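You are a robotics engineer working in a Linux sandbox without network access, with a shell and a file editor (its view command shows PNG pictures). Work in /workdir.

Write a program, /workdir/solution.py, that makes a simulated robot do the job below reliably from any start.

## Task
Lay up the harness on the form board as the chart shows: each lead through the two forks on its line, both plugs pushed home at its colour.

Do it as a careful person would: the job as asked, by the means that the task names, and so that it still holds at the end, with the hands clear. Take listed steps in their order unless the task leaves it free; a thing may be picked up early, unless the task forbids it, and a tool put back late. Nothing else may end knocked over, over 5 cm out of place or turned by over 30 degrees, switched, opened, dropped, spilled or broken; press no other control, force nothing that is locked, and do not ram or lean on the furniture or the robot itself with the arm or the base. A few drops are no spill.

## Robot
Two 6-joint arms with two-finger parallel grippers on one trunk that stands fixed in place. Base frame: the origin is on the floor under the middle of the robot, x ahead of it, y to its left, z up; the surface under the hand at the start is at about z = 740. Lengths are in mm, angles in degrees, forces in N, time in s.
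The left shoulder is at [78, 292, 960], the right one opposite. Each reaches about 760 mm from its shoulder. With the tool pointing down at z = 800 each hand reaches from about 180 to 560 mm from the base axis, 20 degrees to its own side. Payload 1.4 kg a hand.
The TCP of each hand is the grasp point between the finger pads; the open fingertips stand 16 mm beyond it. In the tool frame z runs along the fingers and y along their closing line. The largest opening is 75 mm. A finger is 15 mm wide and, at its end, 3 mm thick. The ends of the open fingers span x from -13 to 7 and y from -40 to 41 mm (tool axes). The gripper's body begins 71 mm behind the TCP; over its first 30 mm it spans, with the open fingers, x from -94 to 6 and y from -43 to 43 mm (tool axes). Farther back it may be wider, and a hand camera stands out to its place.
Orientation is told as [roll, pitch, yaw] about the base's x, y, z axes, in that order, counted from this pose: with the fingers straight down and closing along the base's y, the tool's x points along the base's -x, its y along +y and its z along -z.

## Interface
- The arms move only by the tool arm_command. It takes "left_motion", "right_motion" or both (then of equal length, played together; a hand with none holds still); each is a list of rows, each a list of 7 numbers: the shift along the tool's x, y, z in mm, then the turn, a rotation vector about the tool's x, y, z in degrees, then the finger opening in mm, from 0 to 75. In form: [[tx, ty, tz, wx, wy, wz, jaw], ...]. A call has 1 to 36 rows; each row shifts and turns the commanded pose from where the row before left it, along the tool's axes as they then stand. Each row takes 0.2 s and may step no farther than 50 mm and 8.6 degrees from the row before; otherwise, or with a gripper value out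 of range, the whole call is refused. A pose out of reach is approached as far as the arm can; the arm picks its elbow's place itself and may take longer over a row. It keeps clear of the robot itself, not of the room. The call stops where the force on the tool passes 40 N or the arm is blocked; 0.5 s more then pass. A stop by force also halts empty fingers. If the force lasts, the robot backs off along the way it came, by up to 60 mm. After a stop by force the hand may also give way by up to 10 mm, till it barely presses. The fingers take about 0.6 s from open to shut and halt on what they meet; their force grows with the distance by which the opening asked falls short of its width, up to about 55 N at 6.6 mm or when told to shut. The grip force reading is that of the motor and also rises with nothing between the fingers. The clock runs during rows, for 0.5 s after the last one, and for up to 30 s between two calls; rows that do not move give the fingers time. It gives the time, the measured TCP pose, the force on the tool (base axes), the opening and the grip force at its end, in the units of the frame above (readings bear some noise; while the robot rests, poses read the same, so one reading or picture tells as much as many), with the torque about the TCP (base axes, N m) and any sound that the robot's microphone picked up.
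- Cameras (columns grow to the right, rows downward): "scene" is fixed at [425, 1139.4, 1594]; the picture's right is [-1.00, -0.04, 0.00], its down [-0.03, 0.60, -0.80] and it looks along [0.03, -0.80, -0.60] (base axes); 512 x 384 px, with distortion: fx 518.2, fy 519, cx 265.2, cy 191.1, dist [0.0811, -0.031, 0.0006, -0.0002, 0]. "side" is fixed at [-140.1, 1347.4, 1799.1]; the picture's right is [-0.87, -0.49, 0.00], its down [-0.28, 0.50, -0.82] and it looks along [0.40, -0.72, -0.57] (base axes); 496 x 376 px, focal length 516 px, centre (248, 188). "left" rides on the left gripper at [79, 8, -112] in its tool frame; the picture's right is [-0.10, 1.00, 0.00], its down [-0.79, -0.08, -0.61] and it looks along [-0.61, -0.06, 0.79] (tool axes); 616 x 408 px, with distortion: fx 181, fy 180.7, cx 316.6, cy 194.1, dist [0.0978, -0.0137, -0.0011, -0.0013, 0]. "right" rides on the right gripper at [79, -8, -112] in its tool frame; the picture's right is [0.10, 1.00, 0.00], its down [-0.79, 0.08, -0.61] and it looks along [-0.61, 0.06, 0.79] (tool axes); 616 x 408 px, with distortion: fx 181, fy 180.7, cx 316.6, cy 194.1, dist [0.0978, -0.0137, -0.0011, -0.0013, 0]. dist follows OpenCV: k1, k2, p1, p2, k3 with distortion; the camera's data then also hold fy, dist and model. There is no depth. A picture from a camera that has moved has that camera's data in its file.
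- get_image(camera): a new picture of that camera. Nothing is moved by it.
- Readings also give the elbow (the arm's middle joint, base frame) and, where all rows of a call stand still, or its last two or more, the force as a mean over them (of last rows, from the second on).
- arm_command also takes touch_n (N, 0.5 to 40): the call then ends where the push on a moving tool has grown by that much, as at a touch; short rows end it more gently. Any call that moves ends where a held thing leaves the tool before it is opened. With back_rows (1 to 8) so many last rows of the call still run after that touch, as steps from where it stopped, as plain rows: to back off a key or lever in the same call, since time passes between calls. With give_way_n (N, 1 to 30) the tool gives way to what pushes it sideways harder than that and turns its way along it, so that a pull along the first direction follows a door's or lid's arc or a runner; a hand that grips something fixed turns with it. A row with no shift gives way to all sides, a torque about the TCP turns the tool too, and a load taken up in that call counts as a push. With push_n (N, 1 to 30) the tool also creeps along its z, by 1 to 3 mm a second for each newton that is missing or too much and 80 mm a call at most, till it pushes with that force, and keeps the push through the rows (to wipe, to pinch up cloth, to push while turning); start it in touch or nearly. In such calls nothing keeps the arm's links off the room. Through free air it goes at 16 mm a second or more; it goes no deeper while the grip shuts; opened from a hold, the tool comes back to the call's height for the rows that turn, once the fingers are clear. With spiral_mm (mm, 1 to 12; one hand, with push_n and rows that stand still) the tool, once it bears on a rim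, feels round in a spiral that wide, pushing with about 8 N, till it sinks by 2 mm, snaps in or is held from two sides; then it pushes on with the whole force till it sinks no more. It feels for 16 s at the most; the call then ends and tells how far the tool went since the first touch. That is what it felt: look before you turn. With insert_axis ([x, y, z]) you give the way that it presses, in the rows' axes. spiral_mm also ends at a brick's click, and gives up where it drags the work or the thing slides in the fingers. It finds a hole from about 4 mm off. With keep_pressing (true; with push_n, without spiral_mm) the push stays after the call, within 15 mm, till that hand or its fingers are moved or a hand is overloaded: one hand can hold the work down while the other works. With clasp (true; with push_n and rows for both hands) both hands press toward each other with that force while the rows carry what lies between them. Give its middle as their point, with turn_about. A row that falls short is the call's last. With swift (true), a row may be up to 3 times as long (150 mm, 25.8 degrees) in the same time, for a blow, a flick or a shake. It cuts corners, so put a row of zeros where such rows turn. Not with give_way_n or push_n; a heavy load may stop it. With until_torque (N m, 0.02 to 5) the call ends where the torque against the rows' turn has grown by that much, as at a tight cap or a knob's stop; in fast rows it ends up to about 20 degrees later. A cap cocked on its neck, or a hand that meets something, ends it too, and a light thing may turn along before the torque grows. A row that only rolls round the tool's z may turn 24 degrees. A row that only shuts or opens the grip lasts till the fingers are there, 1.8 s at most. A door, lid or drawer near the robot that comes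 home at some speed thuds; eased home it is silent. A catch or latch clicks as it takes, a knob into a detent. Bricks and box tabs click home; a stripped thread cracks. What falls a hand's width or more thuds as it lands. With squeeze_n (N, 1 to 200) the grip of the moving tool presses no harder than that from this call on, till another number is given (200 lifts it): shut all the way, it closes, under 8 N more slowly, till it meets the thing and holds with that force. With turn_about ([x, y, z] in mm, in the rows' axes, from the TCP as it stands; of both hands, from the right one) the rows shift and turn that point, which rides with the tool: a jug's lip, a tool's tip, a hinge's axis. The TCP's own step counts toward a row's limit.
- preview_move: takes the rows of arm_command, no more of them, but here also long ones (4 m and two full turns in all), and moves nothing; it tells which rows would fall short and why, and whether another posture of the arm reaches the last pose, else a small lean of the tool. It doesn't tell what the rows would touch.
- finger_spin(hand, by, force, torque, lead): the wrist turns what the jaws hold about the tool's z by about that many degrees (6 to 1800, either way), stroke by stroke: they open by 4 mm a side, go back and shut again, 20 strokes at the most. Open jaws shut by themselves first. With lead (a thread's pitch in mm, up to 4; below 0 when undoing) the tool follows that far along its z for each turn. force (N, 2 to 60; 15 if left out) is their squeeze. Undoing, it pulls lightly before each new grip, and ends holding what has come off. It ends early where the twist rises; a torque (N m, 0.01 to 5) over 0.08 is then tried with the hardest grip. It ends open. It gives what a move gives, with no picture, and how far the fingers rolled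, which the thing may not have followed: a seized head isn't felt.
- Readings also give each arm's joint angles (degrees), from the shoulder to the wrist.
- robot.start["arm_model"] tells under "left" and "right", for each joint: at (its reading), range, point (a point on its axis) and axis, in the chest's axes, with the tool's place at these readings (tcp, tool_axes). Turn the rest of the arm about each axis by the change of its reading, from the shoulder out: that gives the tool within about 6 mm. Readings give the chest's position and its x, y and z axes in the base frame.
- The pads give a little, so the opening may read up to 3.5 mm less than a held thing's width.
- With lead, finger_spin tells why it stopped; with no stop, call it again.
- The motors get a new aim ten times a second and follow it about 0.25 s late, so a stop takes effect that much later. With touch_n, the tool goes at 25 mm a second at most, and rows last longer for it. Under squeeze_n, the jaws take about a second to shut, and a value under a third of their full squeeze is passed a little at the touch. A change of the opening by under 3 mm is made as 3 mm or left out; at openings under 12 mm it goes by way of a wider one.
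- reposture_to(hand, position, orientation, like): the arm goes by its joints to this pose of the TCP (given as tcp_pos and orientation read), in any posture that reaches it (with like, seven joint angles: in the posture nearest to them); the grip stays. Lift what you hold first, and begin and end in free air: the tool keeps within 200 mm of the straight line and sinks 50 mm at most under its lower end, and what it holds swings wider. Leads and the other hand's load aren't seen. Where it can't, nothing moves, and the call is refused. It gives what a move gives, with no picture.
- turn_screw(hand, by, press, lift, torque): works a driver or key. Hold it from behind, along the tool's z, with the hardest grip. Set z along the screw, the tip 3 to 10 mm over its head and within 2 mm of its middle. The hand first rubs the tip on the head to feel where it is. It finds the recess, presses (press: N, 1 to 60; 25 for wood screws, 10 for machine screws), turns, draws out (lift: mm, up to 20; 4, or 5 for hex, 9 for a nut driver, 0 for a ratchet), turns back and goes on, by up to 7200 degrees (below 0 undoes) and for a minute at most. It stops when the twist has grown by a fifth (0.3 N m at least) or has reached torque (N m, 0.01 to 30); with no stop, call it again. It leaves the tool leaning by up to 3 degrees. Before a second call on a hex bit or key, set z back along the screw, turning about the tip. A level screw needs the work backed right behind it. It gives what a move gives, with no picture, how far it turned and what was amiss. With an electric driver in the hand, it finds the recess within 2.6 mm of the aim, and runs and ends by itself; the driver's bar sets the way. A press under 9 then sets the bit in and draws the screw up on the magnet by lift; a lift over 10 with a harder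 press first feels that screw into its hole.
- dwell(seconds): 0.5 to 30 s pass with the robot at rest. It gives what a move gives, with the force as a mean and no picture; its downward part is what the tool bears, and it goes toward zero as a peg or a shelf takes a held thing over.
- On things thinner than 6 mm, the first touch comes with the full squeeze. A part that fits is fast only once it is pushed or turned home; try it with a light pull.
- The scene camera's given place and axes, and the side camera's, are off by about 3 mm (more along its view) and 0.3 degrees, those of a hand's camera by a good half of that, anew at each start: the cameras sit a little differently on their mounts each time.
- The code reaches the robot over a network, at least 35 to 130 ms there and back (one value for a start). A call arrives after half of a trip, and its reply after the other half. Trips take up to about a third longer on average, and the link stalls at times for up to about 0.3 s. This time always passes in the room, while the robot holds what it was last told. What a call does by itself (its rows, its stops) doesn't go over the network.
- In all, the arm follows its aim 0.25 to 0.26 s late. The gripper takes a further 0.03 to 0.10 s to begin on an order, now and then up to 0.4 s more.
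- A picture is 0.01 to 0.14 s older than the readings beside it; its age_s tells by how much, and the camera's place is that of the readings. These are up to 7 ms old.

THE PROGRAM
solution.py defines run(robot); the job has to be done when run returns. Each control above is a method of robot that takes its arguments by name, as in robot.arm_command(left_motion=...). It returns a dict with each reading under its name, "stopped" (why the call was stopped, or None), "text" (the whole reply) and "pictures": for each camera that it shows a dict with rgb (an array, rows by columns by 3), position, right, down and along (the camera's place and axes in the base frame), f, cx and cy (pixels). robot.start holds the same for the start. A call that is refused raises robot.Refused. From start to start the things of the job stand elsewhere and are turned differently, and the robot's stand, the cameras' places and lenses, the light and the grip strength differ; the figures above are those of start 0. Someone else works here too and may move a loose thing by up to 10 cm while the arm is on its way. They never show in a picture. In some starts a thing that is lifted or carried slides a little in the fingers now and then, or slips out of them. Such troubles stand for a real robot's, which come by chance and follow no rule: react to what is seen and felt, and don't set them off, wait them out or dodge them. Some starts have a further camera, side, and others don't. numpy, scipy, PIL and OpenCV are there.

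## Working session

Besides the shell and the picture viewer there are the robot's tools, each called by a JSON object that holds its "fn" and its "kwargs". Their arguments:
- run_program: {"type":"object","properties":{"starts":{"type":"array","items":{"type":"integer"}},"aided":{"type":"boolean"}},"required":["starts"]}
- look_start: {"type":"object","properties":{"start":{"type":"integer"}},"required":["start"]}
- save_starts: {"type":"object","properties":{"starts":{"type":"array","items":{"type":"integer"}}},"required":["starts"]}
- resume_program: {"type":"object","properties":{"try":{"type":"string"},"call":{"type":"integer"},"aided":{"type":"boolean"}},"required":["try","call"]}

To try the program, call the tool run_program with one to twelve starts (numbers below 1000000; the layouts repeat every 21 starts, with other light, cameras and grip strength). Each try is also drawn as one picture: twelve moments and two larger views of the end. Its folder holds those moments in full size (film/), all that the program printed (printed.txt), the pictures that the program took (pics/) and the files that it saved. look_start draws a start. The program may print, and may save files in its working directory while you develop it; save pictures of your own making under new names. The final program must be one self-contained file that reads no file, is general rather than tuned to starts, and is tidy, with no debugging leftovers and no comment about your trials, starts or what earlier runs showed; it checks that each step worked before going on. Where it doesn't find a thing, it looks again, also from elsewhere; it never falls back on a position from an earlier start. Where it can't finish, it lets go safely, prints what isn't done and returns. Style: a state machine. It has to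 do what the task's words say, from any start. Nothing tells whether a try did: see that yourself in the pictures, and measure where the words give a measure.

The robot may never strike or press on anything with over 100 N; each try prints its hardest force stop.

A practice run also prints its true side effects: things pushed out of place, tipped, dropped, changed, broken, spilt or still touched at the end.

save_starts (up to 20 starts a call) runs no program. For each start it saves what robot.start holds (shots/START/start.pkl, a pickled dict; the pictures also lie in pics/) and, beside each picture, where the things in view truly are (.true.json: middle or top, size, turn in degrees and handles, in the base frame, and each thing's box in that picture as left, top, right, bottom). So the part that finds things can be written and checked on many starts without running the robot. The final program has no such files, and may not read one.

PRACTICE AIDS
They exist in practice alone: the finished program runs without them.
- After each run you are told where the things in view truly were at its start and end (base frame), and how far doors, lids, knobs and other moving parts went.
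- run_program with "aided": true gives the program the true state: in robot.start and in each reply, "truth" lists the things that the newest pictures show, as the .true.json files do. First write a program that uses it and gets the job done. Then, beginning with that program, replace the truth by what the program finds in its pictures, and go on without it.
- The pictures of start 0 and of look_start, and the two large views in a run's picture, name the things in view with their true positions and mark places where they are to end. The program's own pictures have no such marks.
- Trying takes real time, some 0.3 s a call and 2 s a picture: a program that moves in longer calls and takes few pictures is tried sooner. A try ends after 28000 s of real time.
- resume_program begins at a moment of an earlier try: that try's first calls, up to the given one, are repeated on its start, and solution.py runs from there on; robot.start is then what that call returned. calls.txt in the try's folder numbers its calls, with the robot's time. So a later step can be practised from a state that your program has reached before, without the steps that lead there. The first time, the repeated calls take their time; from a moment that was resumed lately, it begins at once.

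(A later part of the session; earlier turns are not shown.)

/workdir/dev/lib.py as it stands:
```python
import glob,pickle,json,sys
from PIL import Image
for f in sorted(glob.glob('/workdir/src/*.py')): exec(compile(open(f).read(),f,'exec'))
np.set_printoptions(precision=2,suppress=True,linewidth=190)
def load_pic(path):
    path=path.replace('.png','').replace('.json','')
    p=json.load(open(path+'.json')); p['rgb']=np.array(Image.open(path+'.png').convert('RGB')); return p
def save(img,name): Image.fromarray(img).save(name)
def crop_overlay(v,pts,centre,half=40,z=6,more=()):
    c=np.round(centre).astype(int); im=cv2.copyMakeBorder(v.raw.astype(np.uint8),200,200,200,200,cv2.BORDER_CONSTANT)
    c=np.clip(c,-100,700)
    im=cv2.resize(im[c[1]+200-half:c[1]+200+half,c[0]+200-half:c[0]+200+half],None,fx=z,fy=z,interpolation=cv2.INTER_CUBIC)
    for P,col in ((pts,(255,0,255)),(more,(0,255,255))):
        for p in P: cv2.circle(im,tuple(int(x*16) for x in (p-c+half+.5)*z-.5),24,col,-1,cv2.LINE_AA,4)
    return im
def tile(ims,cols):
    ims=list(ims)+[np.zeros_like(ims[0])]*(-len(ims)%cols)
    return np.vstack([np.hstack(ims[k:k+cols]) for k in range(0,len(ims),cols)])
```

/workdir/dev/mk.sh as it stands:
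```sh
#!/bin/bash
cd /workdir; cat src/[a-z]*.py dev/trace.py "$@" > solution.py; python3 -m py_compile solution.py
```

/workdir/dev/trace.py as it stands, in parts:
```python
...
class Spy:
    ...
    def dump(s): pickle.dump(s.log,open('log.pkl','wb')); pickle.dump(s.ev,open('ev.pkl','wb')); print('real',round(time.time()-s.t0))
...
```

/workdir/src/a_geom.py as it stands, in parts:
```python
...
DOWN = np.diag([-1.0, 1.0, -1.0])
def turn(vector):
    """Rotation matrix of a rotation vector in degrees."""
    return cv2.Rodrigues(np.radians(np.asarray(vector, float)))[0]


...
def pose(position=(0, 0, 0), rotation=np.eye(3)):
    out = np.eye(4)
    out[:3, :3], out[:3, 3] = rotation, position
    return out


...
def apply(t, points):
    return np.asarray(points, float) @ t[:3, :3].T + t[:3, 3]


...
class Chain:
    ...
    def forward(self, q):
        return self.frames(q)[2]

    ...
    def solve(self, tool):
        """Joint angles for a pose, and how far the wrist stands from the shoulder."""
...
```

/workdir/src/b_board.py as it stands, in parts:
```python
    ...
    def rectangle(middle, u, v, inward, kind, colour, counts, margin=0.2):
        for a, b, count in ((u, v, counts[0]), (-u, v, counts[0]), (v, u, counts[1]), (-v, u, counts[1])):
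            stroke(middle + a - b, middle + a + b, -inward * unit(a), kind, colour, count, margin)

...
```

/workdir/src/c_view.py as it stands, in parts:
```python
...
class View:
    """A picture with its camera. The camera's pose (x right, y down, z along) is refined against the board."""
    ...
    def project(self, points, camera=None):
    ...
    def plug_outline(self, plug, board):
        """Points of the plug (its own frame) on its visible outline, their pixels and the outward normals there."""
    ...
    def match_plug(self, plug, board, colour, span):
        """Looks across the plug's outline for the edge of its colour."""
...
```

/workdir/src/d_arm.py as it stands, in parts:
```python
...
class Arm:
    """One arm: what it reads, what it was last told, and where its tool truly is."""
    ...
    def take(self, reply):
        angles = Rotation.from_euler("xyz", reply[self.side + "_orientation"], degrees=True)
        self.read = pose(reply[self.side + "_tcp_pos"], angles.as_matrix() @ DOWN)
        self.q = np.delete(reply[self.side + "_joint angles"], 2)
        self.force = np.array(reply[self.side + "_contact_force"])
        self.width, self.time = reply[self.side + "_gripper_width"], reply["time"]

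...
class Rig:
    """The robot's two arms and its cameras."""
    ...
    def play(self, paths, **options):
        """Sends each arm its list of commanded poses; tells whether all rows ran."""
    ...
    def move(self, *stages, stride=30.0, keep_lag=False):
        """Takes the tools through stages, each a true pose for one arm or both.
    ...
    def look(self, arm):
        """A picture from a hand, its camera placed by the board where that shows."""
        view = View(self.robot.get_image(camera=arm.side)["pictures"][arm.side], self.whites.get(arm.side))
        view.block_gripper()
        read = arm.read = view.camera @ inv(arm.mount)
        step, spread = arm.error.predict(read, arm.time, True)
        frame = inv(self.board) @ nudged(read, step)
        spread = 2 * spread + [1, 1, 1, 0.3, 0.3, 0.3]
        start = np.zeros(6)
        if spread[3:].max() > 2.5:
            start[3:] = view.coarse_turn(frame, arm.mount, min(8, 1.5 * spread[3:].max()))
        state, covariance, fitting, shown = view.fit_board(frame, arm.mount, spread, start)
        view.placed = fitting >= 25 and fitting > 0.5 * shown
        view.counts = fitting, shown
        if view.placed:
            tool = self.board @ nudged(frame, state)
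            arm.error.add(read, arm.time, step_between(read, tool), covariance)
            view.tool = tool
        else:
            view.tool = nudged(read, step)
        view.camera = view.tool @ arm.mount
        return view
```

View /tmp/m.png

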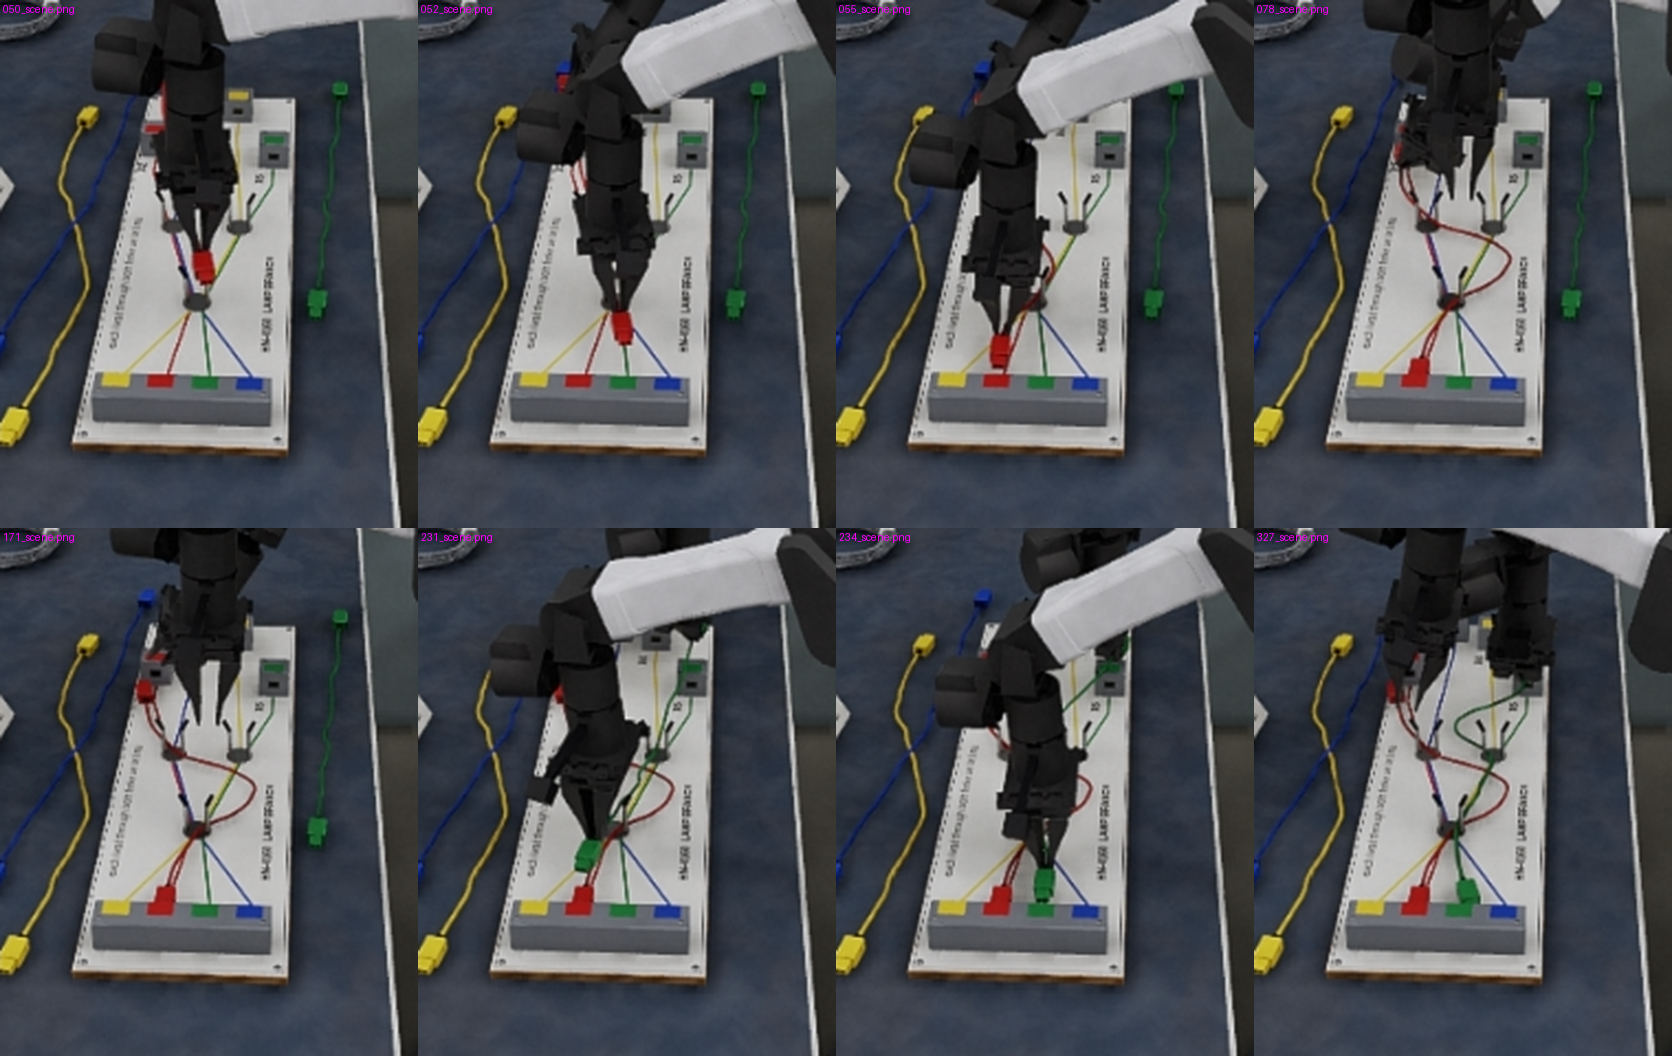

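```bash
cd /workdir && grep -l spiral dev/*.py runs/*/calls.txt; cat > /tmp/a.py <<'E'
exec(open('dev/lib.py').read())
L=pickle.load(open('runs/014_start0/log.pkl','rb'))
st=pickle.load(open('shots/0/start.pkl','rb'))
arms={s:Arm(s,st) for s in ('left','right')}
rec={'left':[],'right':[]}
for i,(n,kw,r) in enumerate(L[:285]):
    if n!='arm_command': continue
    for s,a in arms.items():
        q0=a.chain.solve(a.read)[0]; c0=a.aim
        a.take(r)
        if s+'_motion' in kw:
            for row in kw[s+'_motion']: a.command=a.command@pose(row[:3],turn(row[3:6]))
            q1=a.chain.solve(a.read)[0]
            rec[s].append((i+1,q1,a.aim-c0,q1-q0,a.aim-q1,a.q-q1))
for n,q,dc,dq,lag,off in rec['right']:
    if 60<n<142: print(n,'dc',dc,'dq',dq,'lag',lag)
print(q,off)
E
python3 /tmp/a.py
```

```text
65 dc [  9.91  14.98 -21.95   9.85  12.72  22.32] dq [  9.88  15.57 -24.04  11.48  12.51  22.23] lag [ 0.14  0.46  1.   -0.94  0.39  0.32]
69 dc [-0.74 -2.31  6.31 -4.76 -1.8  -0.83] dq [-0.31 -0.42  5.77 -4.86 -0.63 -0.3 ] lag [-0.29 -1.44  1.54 -0.84 -0.78 -0.22]
70 dc [-0.54 -1.26 -0.5   1.34 -0.6  -0.3 ] dq [-0.66 -0.82  0.44  0.35 -1.24 -0.38] lag [-0.17 -1.88  0.6   0.14 -0.14 -0.14]
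71 dc [-0.01 -0.83 -0.3   0.52  0.26 -0.11] dq [-0.   -0.84 -0.25  1.    0.04 -0.02] lag [-0.18 -1.87  0.55 -0.33  0.08 -0.23]
73 dc [-0.13  0.3  -1.34  0.89  0.15  0.3 ] dq [-0.07 -0.08 -0.8   0.76  0.03  0.14] lag [-0.25 -1.49  0.   -0.21  0.2  -0.07]
74 dc [-0.14  0.34 -0.7   0.47  0.17  0.19] dq [-0.08  0.14 -0.47  0.24  0.05 -0.  ] lag [-0.3  -1.3  -0.23  0.02  0.32  0.13]
76 dc [-0.68 -0.23  0.35 -0.41 -2.11  0.21] dq [-0.74 -0.11  0.04 -0.07 -1.4   0.3 ] lag [-0.25 -1.41  0.08 -0.32 -0.39  0.04]
77 dc [-0.12 -0.29  0.57 -0.44 -0.95 -0.09] dq [-0.06 -0.03 -0.05  0.06 -0.77 -0.04] lag [-0.32 -1.66  0.71 -0.83 -0.57 -0.01]
79 dc [-0.39 -0.21  0.35  0.12 -0.07 -0.21] dq [-0.4  -0.53  0.59 -0.26 -0.4  -0.01] lag [-0.31 -1.34  0.46 -0.45 -0.24 -0.21]
80 dc [-1.45  0.05  0.55  1.95  2.84 -0.21] dq [-0.13 -0.27  0.55 -0.33  0.11 -0.08] lag [-1.63 -1.02  0.46  1.83  2.49 -0.34]
82 dc [ 1.65  0.05 -0.72 -2.01 -2.81  0.32] dq [ 0.18 -0.08 -0.07  0.   -0.34 -0.07] lag [-0.16 -0.89 -0.19 -0.19  0.03  0.05]
83 dc [ 1.65  0.06 -0.73 -2.02 -2.81  0.31] dq [ 1.08 -0.04 -0.06 -2.18 -2.55  0.15] lag [ 0.4  -0.79 -0.86 -0.02 -0.24  0.21]
84 dc [-1.18  0.19  0.31  1.88  2.89 -0.06] dq [-0.64  0.12 -0.12  0.95  1.9   0.02] lag [-0.14 -0.72 -0.42  0.91  0.75  0.13]
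85 dc [-0.17 -1.44  3.68 -2.32  0.4  -0.57] dq [-0.16 -0.55  2.64 -0.68  0.39 -0.08] lag [-0.16 -1.62  0.62 -0.73  0.76 -0.35]
86 dc [-0.19 -0.47  0.14 -0.5   0.09 -0.38] dq [-0.22 -0.63  0.37 -0.52  0.12 -0.56] lag [-0.12 -1.46  0.39 -0.72  0.74 -0.17]
87 dc [-0.01 -0.16  0.36 -0.54 -0.12  0.01] dq [ 0.04 -0.29  0.25 -0.62  0.05  0.09] lag [-0.17 -1.34  0.5  -0.63  0.56 -0.25]
89 dc [ 0.42  0.4  -0.15 -0.01  0.99 -0.19] dq [ 0.14 -0.11  0.22 -0.16  0.59 -0.13] lag [ 0.11 -0.83  0.13 -0.48  0.97 -0.3 ]
90 dc [ 0.23  0.3  -0.02  0.    0.51 -0.14] dq [ 0.16  0.12 -0.17 -0.08  0.44 -0.03] lag [ 0.18 -0.64  0.28 -0.4   1.03 -0.41]
92 dc [ 0.3   0.57 -0.63  0.65 -0.12  0.03] dq [ 0.15 -0.08  0.16 -0.14  0.1  -0.1 ] lag [ 0.33  0.   -0.52  0.4   0.82 -0.27]
93 dc [ 0.13  0.45 -0.48  0.7  -0.17  0.12] dq [ 0.15  0.04 -0.36  0.76  0.2  -0.08] lag [ 0.31  0.42 -0.63  0.34  0.45 -0.07]
95 dc [-0.13  0.3   0.29 -0.6  -1.18  0.09] dq [-0.01  0.05 -0.31  0.16 -0.46 -0.  ] lag [ 0.19  0.67 -0.04 -0.43 -0.27  0.03]
96 dc [-0.18  0.17  0.52 -0.53 -0.75  0.05] dq [ 0.    0.27 -0.18 -0.32 -0.98  0.07] lag [ 0.    0.57  0.66 -0.64 -0.05  0.02]
98 dc [-0.3  -0.08  0.98 -0.86 -0.57  0.02] dq [-0.22  0.11  0.36 -0.43 -0.43 -0.04] lag [-0.08  0.38  1.28 -1.07 -0.19  0.08]
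99 dc [-0.15 -0.37  0.9  -0.48 -0.08  0.01] dq [-0.08 -0.15  1.79 -1.11 -0.06 -0.01] lag [-0.15  0.16  0.4  -0.44 -0.22  0.09]
101 dc [ 0.69  0.4  -1.53  0.98  2.86  0.48] dq [ 0.33  0.09 -0.82  0.71  1.99  0.31] lag [ 0.21  0.47 -0.31 -0.17  0.65  0.26]
102 dc [ 0.35  0.41 -1.07  0.71  1.23  0.2 ] dq [ 0.27  0.22 -0.64  0.32  0.99  0.04] lag [ 0.29  0.65 -0.74  0.22  0.9   0.42]
104 dc [-0.23 -0.13  0.22  0.05 -0.04 -0.12] dq [-0.02  0.   -0.26  0.24  0.21  0.1 ] lag [ 0.08  0.52 -0.25  0.03  0.65  0.2 ]
105 dc [-1.45  0.04  0.58  1.94  2.81 -0.16] dq [-0.36  0.19 -0.41  0.47  0.3   0.1 ] lag [-1.01  0.37  0.74  1.51  3.16 -0.07]
107 dc [ 1.61  0.05 -0.74 -1.98 -2.78  0.25] dq [ 0.35  0.56 -1.18  0.6  -0.01  0.18] lag [ 0.25 -0.14  1.18 -1.07  0.38  0.  ]
108 dc [ 1.52 -0.01 -0.65 -1.96 -2.79  0.21] dq [ 1.55 -0.08  0.08 -2.18 -2.2   0.15] lag [ 0.23 -0.07  0.45 -0.85 -0.21  0.06]
109 dc [-1.18  0.2   0.32  1.89  2.85 -0.03] dq [-0.6   0.03  0.21  1.2   1.87  0.02] lag [-0.36  0.1   0.56 -0.16  0.77  0.01]
110 dc [-1.21  0.12  0.41  0.19 -1.44 -0.14] dq [-1.38 -0.    0.06  0.32 -0.64 -0.02] lag [-0.19  0.22  0.92 -0.29 -0.03 -0.11]
111 dc [-0.04  0.01  0.49 -0.04 -0.74 -0.19] dq [-0.04  0.06  0.25  0.16 -0.47 -0.08] lag [-0.19  0.17  1.16 -0.49 -0.3  -0.22]
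112 dc [-0.01 -0.05  0.27 -0.19 -0.34 -0.14] dq [-0.03  0.03  0.41 -0.02 -0.34 -0.13] lag [-0.18  0.09  1.02 -0.65 -0.31 -0.22]
114 dc [ 0.26 -0.1   0.23 -0.66  0.47 -0.22] dq [ 0.   -0.1   0.4  -0.64 -0.03 -0.18] lag [ 0.08  0.09  0.85 -0.67  0.2  -0.27]
115 dc [ 0.19 -0.24  0.26 -0.31  0.52 -0.14] dq [ 0.17  0.05 -0.04 -0.02  0.19 -0.12] lag [ 0.09 -0.21  1.15 -0.96  0.53 -0.29]
117 dc [ 0.91  0.6  -1.13  0.76  2.79  0.15] dq [ 0.74 -0.05 -0.11  0.12  2.54 -0.09] lag [ 0.26  0.44  0.13 -0.32  0.78 -0.06]
118 dc [ 0.18  0.55 -0.88  0.7   0.63  0.14] dq [ 0.03  0.14 -0.22  0.09  0.26  0.02] lag [ 0.41  0.85 -0.54  0.29  1.15  0.06]
120 dc [-0.3   0.17 -0.58  0.59 -1.87  0.2 ] dq [ 0.03  0.64 -1.29  0.91 -0.35  0.32] lag [ 0.08  0.37  0.17 -0.03 -0.37 -0.06]
121 dc [-0.4  -0.14 -0.08  0.5  -1.47  0.01] dq [-0.26 -0.03  0.03  0.38 -1.59 -0.11] lag [-0.06  0.27  0.06  0.09 -0.26  0.06]
123 dc [-0.29 -0.41  0.91 -1.25 -0.33  0.11] dq [-0.09  0.05 -0.12 -0.14 -0.19  0.11] lag [-0.26 -0.2   1.09 -1.03 -0.4   0.05]
124 dc [-0.26 -0.57  1.13 -1.02 -0.11  0.04] dq [-0.3  -0.09  0.72 -0.94 -0.39  0.1 ] lag [-0.22 -0.67  1.49 -1.1  -0.12 -0.01]
126 dc [-0.24 -0.86  1.27 -1.2  -0.71 -0.06] dq [-0.26 -0.08  1.46 -1.23 -0.66 -0.1 ] lag [-0.19 -1.45  1.31 -1.07 -0.17  0.03]
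127 dc [-0.1  -1.16  0.69 -0.57 -0.16 -0.16] dq [-0.16 -0.53  0.2  -0.33  0.06  0.08] lag [-0.13 -2.09  1.8  -1.31 -0.39 -0.2 ]
129 dc [-0.3  -0.17  0.28  0.06 -0.05 -0.16] dq [-0.23 -0.34  0.37 -0.06 -0.31 -0.11] lag [-0.2  -1.91  1.71 -1.19 -0.13 -0.26]
130 dc [-1.45  0.05  0.58  1.9   2.8  -0.2 ] dq [-0.16 -0.44  1.   -0.9  -0.07 -0.22] lag [-1.49 -1.42  1.29  1.61  2.73 -0.23]
132 dc [ 1.63  0.05 -0.76 -1.94 -2.77  0.3 ] dq [ 0.25 -0.   -0.15  0.16 -0.22  0.06] lag [-0.11 -1.37  0.68 -0.48  0.19  0.01]
133 dc [ 1.56  0.02 -0.69 -1.93 -2.79  0.25] dq [ 1.32 -0.05 -0.8  -1.81 -2.23  0.16] lag [ 0.14 -1.3   0.79 -0.6  -0.37  0.09]
134 dc [-1.18  0.2   0.33  1.84  2.86 -0.03] dq [-0.72 -0.02  0.05  1.51  2.02  0.07] lag [-0.32 -1.08  1.07 -0.26  0.47 -0.02]
135 dc [-0.23 -2.27  5.42 -4.65  0.58 -1.14] dq [-0.45 -1.31  4.95 -3.8   0.44 -0.85] lag [-0.1  -2.05  1.54 -1.12  0.61 -0.31]
136 dc [ 0.04 -0.67 -0.09 -0.02  0.24 -0.22] dq [ 0.   -1.    0.19 -0.09  0.2  -0.11] lag [-0.07 -1.72  1.26 -1.05  0.65 -0.42]
137 dc [-0.01 -0.05  0.34 -0.52 -0.12 -0.25] dq [-0.01 -0.04  0.15 -0.09  0.02 -0.14] lag [-0.07 -1.73  1.44 -1.47  0.51 -0.53]
139 dc [-0.32 -0.19  0.31  0.05 -0.07 -0.18] dq [-0.12 -0.33  0.67 -0.42  0.01 -0.25] lag [-0.27 -1.59  1.09 -1.01  0.44 -0.46]
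140 dc [-1.45  0.04  0.6   1.87  2.87 -0.19] dq [-0.25 -0.    0.1  -0.18  0.29 -0.21] lag [-1.47 -1.55  1.59  1.04  3.02 -0.44]
[ 29.46  52.76  66.34  64.34  90.63 -41.38] [ 0.04 -0.06  0.06 -0.04  0.07 -0.02]
```

```bash
cd /workdir && cat > dev/e10.py <<'E'
def run(robot):
    robot=Spy(robot); rig=Rig(robot); out=[]
    h=np.array([0.12,0.35,0.3,0.25,0.25,0.15])
    for x,z in ((570,900),(400,860)):
        rig.move({a:pose([x,s*250,z],turn(-s*90*Z)@DOWN) for a,s in zip(rig.arms,(1,-1))})
        q0={a:a.aim for a in rig.arms}
        for k in list(range(1,9))+list(range(7,-7,-1))+list(range(-5,6)):
            rig.play({a:[a.chain.forward(q0[a]+k*h)]*3 for a in rig.arms})
            out.append([(a.aim,a.q,a.chain.solve(a.read)[0],a.read[:3,3],a.force) for a in rig.arms])
    pickle.dump(out,open('out.pkl','wb')); robot.dump()
E
bash dev/mk.sh dev/e10.py
```

```text
(no output)
```

{"fn": "run_program", "kwargs": {"starts": [0,1,2,3], "aided": true}}

```text
start 0: the program ran to its end; ended at 87 s after 68 calls; force stops 0; side effects: none; picture: runs/015_start0/film.png
truly, at the start (base frame, mm): red lead middle [383.0, 181.0, 743.0]; red plug middle [416.0, 424.0, 747.0], turned -8.0 degrees; red plug middle [350.0, -61.0, 747.0], turned 172.0 degrees; blue lead middle [689.0, -54.0, 743.0]; blue plug middle [744.0, 248.0, 747.0], turned -9.0 degrees; blue plug middle [648.0, -358.0, 747.0], turned 170.0 degrees; yellow lead middle [694.0, 65.0, 743.0]; yellow plug middle [698.0, 355.0, 747.0], turned -10.0 degrees; yellow plug middle [715.0, -224.0, 747.0], turned 167.0 degrees; green lead middle [379.0, -75.0, 743.0]; green plug middle [396.0, 160.0, 747.0], turned -4.0 degrees; green plug middle [361.0, -309.0, 747.0], turned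 176.0 degrees
truly, at the end (base frame, mm): red lead middle [383.0, 181.0, 743.0]; red plug middle [416.0, 424.0, 747.0], turned -8.0 degrees; red plug middle [350.0, -61.0, 747.0], turned 172.0 degrees; blue lead middle [689.0, -54.0, 743.0]; blue plug middle [744.0, 248.0, 747.0], turned -9.0 degrees; blue plug middle [648.0, -358.0, 747.0], turned 170.0 degrees; yellow lead middle [694.0, 65.0, 743.0]; yellow plug middle [698.0, 355.0, 747.0], turned -10.0 degrees; yellow plug middle [715.0, -224.0, 747.0], turned 167.0 degrees; green lead middle [379.0, -75.0, 743.0]; green plug middle [396.0, 160.0, 747.0], turned -4.0 degrees; green plug middle [361.0, -309.0, 747.0], turned 176.0 degrees
real 77

start 1: the program ran to its end; ended at 84 s after 68 calls; force stops 0; side effects: none; picture: runs/015_start1/film.png
truly, at the start (base frame, mm): red lead middle [360.0, 209.0, 743.0]; red plug middle [366.0, 454.0, 747.0], turned -1.0 degrees; red plug middle [354.0, -36.0, 747.0], turned 179.0 degrees; blue lead middle [660.0, -74.0, 743.0]; blue plug middle [661.0, 233.0, 747.0], turned 0.0 degrees; blue plug middle [658.0, -381.0, 747.0], turned 180.0 degrees; yellow lead middle [749.0, 187.0, 743.0]; yellow plug middle [784.0, 482.0, 747.0], turned -7.0 degrees; yellow plug middle [713.0, -108.0, 747.0], turned 173.0 degrees; green lead middle [393.0, -187.0, 743.0]; green plug middle [384.0, 48.0, 747.0], turned 2.0 degrees; green plug middle [402.0, -422.0, 747.0], turned -178.0 degrees
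truly, at the end (base frame, mm): red lead middle [360.0, 209.0, 743.0]; red plug middle [366.0, 454.0, 747.0], turned -1.0 degrees; red plug middle [354.0, -36.0, 747.0], turned 179.0 degrees; blue lead middle [660.0, -74.0, 743.0]; blue plug middle [661.0, 233.0, 747.0], turned 0.0 degrees; blue plug middle [658.0, -381.0, 747.0], turned 180.0 degrees; yellow lead middle [749.0, 187.0, 743.0]; yellow plug middle [784.0, 482.0, 747.0], turned -7.0 degrees; yellow plug middle [713.0, -108.0, 747.0], turned 173.0 degrees; green lead middle [393.0, -187.0, 743.0]; green plug middle [384.0, 48.0, 747.0], turned 2.0 degrees; green plug middle [402.0, -422.0, 747.0], turned -178.0 degrees
   # 35 stopped in row 8 (right hand): the arm was blocked; the commanded pose is now the measured one [] None
real 78

start 2: the program ran to its end; ended at 82 s after 68 calls; force stops 0; side effects: none; picture: runs/015_start2/film.png
truly, at the start (base frame, mm): red lead middle [374.0, 177.0, 743.0]; red plug middle [395.0, 421.0, 747.0], turned -5.0 degrees; red plug middle [353.0, -67.0, 747.0], turned 175.0 degrees; blue lead middle [719.0, -2.0, 743.0]; blue plug middle [671.0, 300.0, 747.0], turned 9.0 degrees; blue plug middle [749.0, -307.0, 747.0], turned -172.0 degrees; yellow lead middle [700.0, 225.0, 743.0]; yellow plug middle [688.0, 521.0, 747.0], turned 1.0 degrees; yellow plug middle [699.0, -71.0, 747.0], turned -179.0 degrees; green lead middle [401.0, -130.0, 743.0]; green plug middle [398.0, 106.0, 747.0], turned 1.0 degrees; green plug middle [404.0, -365.0, 747.0], turned -179.0 degrees
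truly, at the end (base frame, mm): red lead middle [374.0, 177.0, 743.0]; red plug middle [395.0, 421.0, 747.0], turned -5.0 degrees; red plug middle [353.0, -67.0, 747.0], turned 175.0 degrees; blue lead middle [719.0, -2.0, 743.0]; blue plug middle [671.0, 300.0, 747.0], turned 9.0 degrees; blue plug middle [749.0, -307.0, 747.0], turned -172.0 degrees; yellow lead middle [700.0, 225.0, 743.0]; yellow plug middle [688.0, 521.0, 747.0], turned 1.0 degrees; yellow plug middle [699.0, -71.0, 747.0], turned -179.0 degrees; green lead middle [401.0, -130.0, 743.0]; green plug middle [398.0, 106.0, 747.0], turned 1.0 degrees; green plug middle [404.0, -365.0, 747.0], turned -179.0 degrees
real 75

start 3: the program crashed; ended at 0 s after 1 calls; force stops 0; side effects: none; picture: runs/015_start3/film.png
truly, at the start (base frame, mm): red lead middle [370.0, 97.0, 743.0]; red plug middle [380.0, 342.0, 747.0], turned -2.0 degrees; red plug middle [360.0, -148.0, 747.0], turned 178.0 degrees; blue lead middle [733.0, -159.0, 743.0]; blue plug middle [768.0, 145.0, 747.0], turned -6.0 degrees; blue plug middle [688.0, -460.0, 747.0], turned 177.0 degrees; yellow lead middle [690.0, 5.0, 743.0]; yellow plug middle [666.0, 299.0, 747.0], turned 7.0 degrees; yellow plug middle [765.0, -273.0, 748.0], turned -146.0 degrees; green lead middle [389.0, -286.0, 743.0]; green plug middle [385.0, -50.0, 747.0], turned 1.0 degrees; green plug middle [392.0, -521.0, 747.0], turned -179.0 degrees
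truly, at the end (base frame, mm): red lead middle [370.0, 97.0, 743.0]; red plug middle [380.0, 342.0, 747.0], turned -2.0 degrees; red plug middle [360.0, -148.0, 747.0], turned 178.0 degrees; blue lead middle [733.0, -159.0, 743.0]; blue plug middle [768.0, 145.0, 747.0], turned -6.0 degrees; blue plug middle [688.0, -460.0, 747.0], turned 177.0 degrees; yellow lead middle [690.0, 5.0, 743.0]; yellow plug middle [666.0, 299.0, 747.0], turned 7.0 degrees; yellow plug middle [765.0, -273.0, 748.0], turned -146.0 degrees; green lead middle [389.0, -286.0, 743.0]; green plug middle [385.0, -50.0, 747.0], turned 1.0 degrees; green plug middle [392.0, -521.0, 747.0], turned -179.0 degrees
Traceback (most recent call last):
  File "solution.py", line 1009, in run
    rig.move({a:pose([x,s*250,z],turn(-s*90*Z)@DOWN) for a,s in zip(rig.arms,(1,-1))})
    ~~~~~~~~^^^^^^^^^^^^^^^^^^^^^^^^^^^^^^^^^^^^^^^^^^^^^^^^^^^^^^^^^^^^^^^^^^^^^^^^^^
  File "solution.py", line 595, in move
    return self.play({arm: path[1:] + path[-1:] for arm, path in paths.items()})
           ~~~~~~~~~^^^^^^^^^^^^^^^^^^^^^^^^^^^^^^^^^^^^^^^^^^^^^^^^^^^^^^^^^^^^
  File "solution.py", line 571, in play
    self.reply = self.robot.arm_command(**motions, **options)
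                 ~~~~~~~~~~~~~~~~~~~~~~^^^^^^^^^^^^^^^^^^^^^^
  File "solution.py", line 980, in g
    r=f(**kw); s.n+=1
Refused: 75.1 is not a number from 0 to 75
```

```bash
cd /workdir && cat > /tmp/a.py <<'E'
exec(open('dev/lib.py').read())
W=230;H=200
rows=[]
for s in (0,1,2):
  O=pickle.load(open(f'runs/015_start{s}/out.pkl','rb'))
  for p in (0,1):
    ims=[]
    for j in range(6):
        im=np.full((H,W,3),255,np.uint8)
        for a,col in ((0,(255,0,0)),(1,(0,0,255))):
            c=np.array([o[a][0][j] for o in O[33*p:33*p+33]]); q=np.array([o[a][1][j] for o in O[33*p:33*p+33]])
            h=[0.12,0.35,0.3,0.25,0.25,0.15][j]; c0=c[0]-h
            P=np.c_[W/2+(c-c0-h)/h*14,H/2-(q-c0-h)/h*11].astype(np.int32)
            cv2.polylines(im,[P],False,col,1,cv2.LINE_AA)
            for x in P: cv2.circle(im,tuple(int(k) for k in x),2,col,-1)
        cv2.line(im,(int(W/2-8*14),int(H/2+88)),(int(W/2+8*14),int(H/2-88)),(0,160,0),1); cv2.rectangle(im,(0,0),(W-1,H-1),(0,0,0))
        cv2.putText(im,f's{s} p{p} q{j+1} h{h}',(5,15),0,0.45,(0,0,0)); ims.append(im)
    rows.append(np.hstack(ims))
save(np.vstack(rows),'/tmp/m.png')
E
python3 /tmp/a.py
```

```text
(no output)
```

View /tmp/m.png

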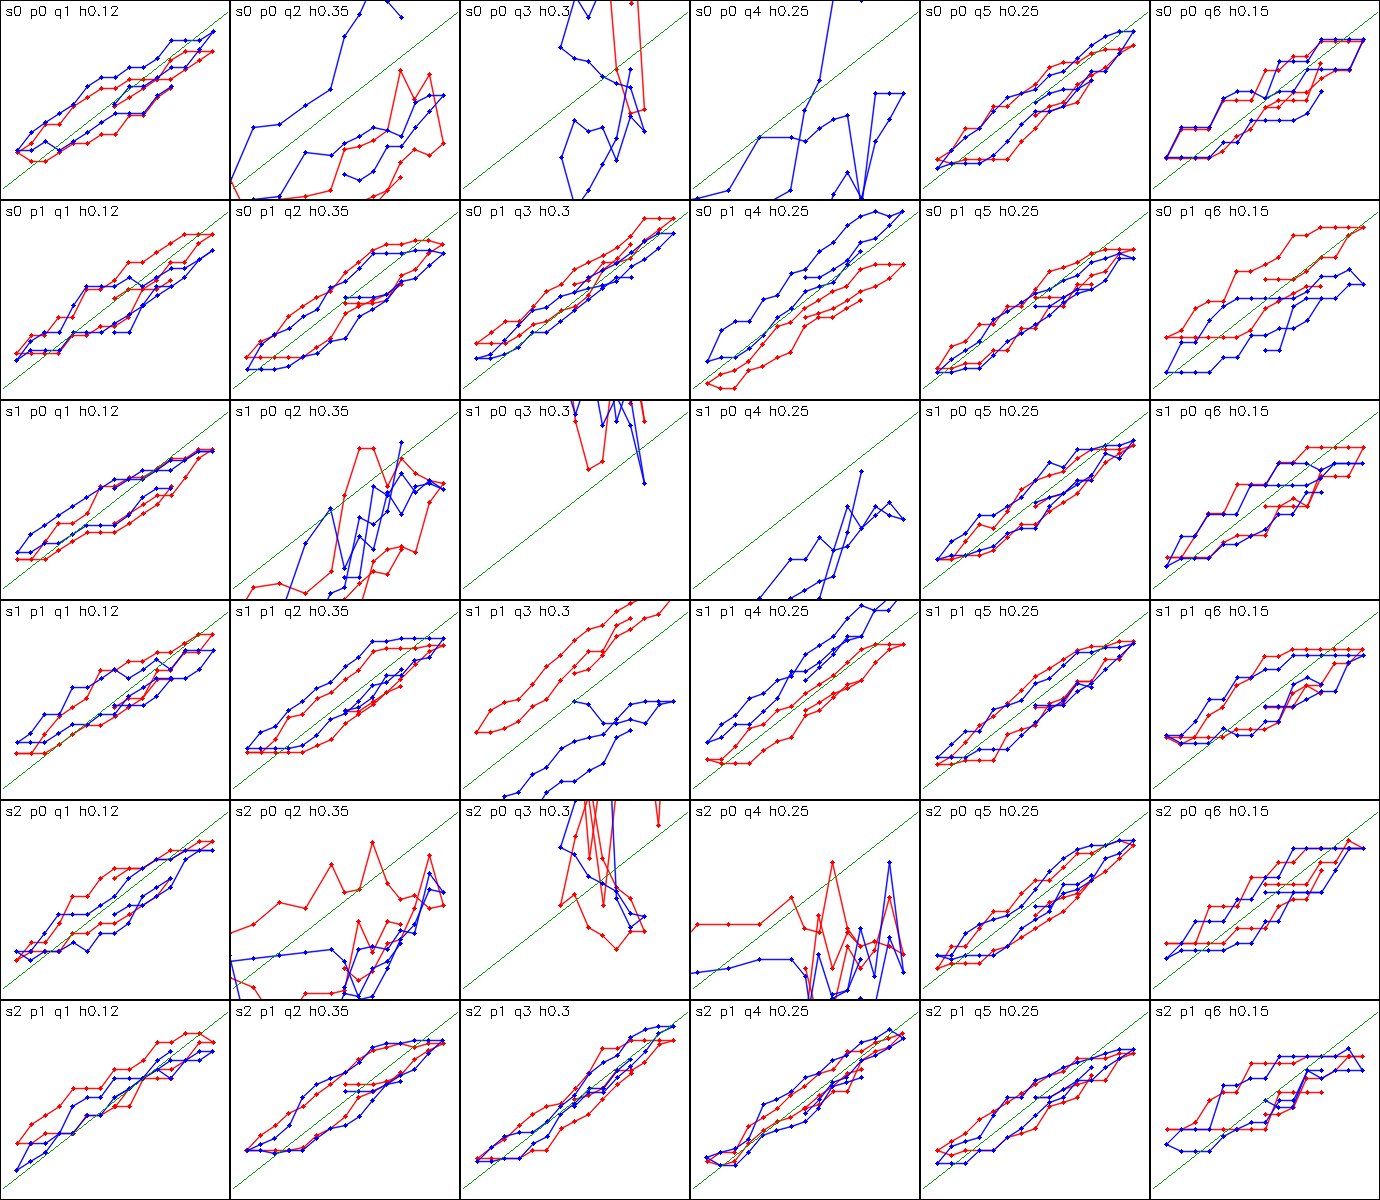

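```bash
cd /workdir && cat > /tmp/a.py <<'E'
exec(open('dev/lib.py').read())
EV=pickle.load(open('runs/014_start0/ev.pkl','rb'))
pics=sorted(glob.glob('runs/014_start0/pics/*_left.png')+glob.glob('runs/014_start0/pics/*_right.png'))[2:]
L=pickle.load(open('runs/014_start0/log.pkl','rb'))
idx=[i+1 for i,l in enumerate(L) if l[0]=='get_image' and l[1]['camera'] in('left','right')]
print(len(idx),len(pics)); M=dict(zip(idx,pics)); ims=[]
for n,tag,col,i,cam,tool,p,s,t,board in EV:
    if n in (34,36,52,57,18,39,78,141,192,210,231,283):
        v=View(load_pic(M[n])); v.camera=cam
        pts,e,nr,k=v.match_plug(p,board,col,2)
        ims.append(crop_overlay(v,v.plug_outline(p,board)[1],v.project(apply(p,[0,6,0])),42,4)); cv2.putText(ims[-1],f'{n} {tag}',(5,15),0,0.5,(255,255,0))
save(tile(ims,4),'/tmp/m.png')
E
python3 /tmp/a.py
```

```text
93 93
```

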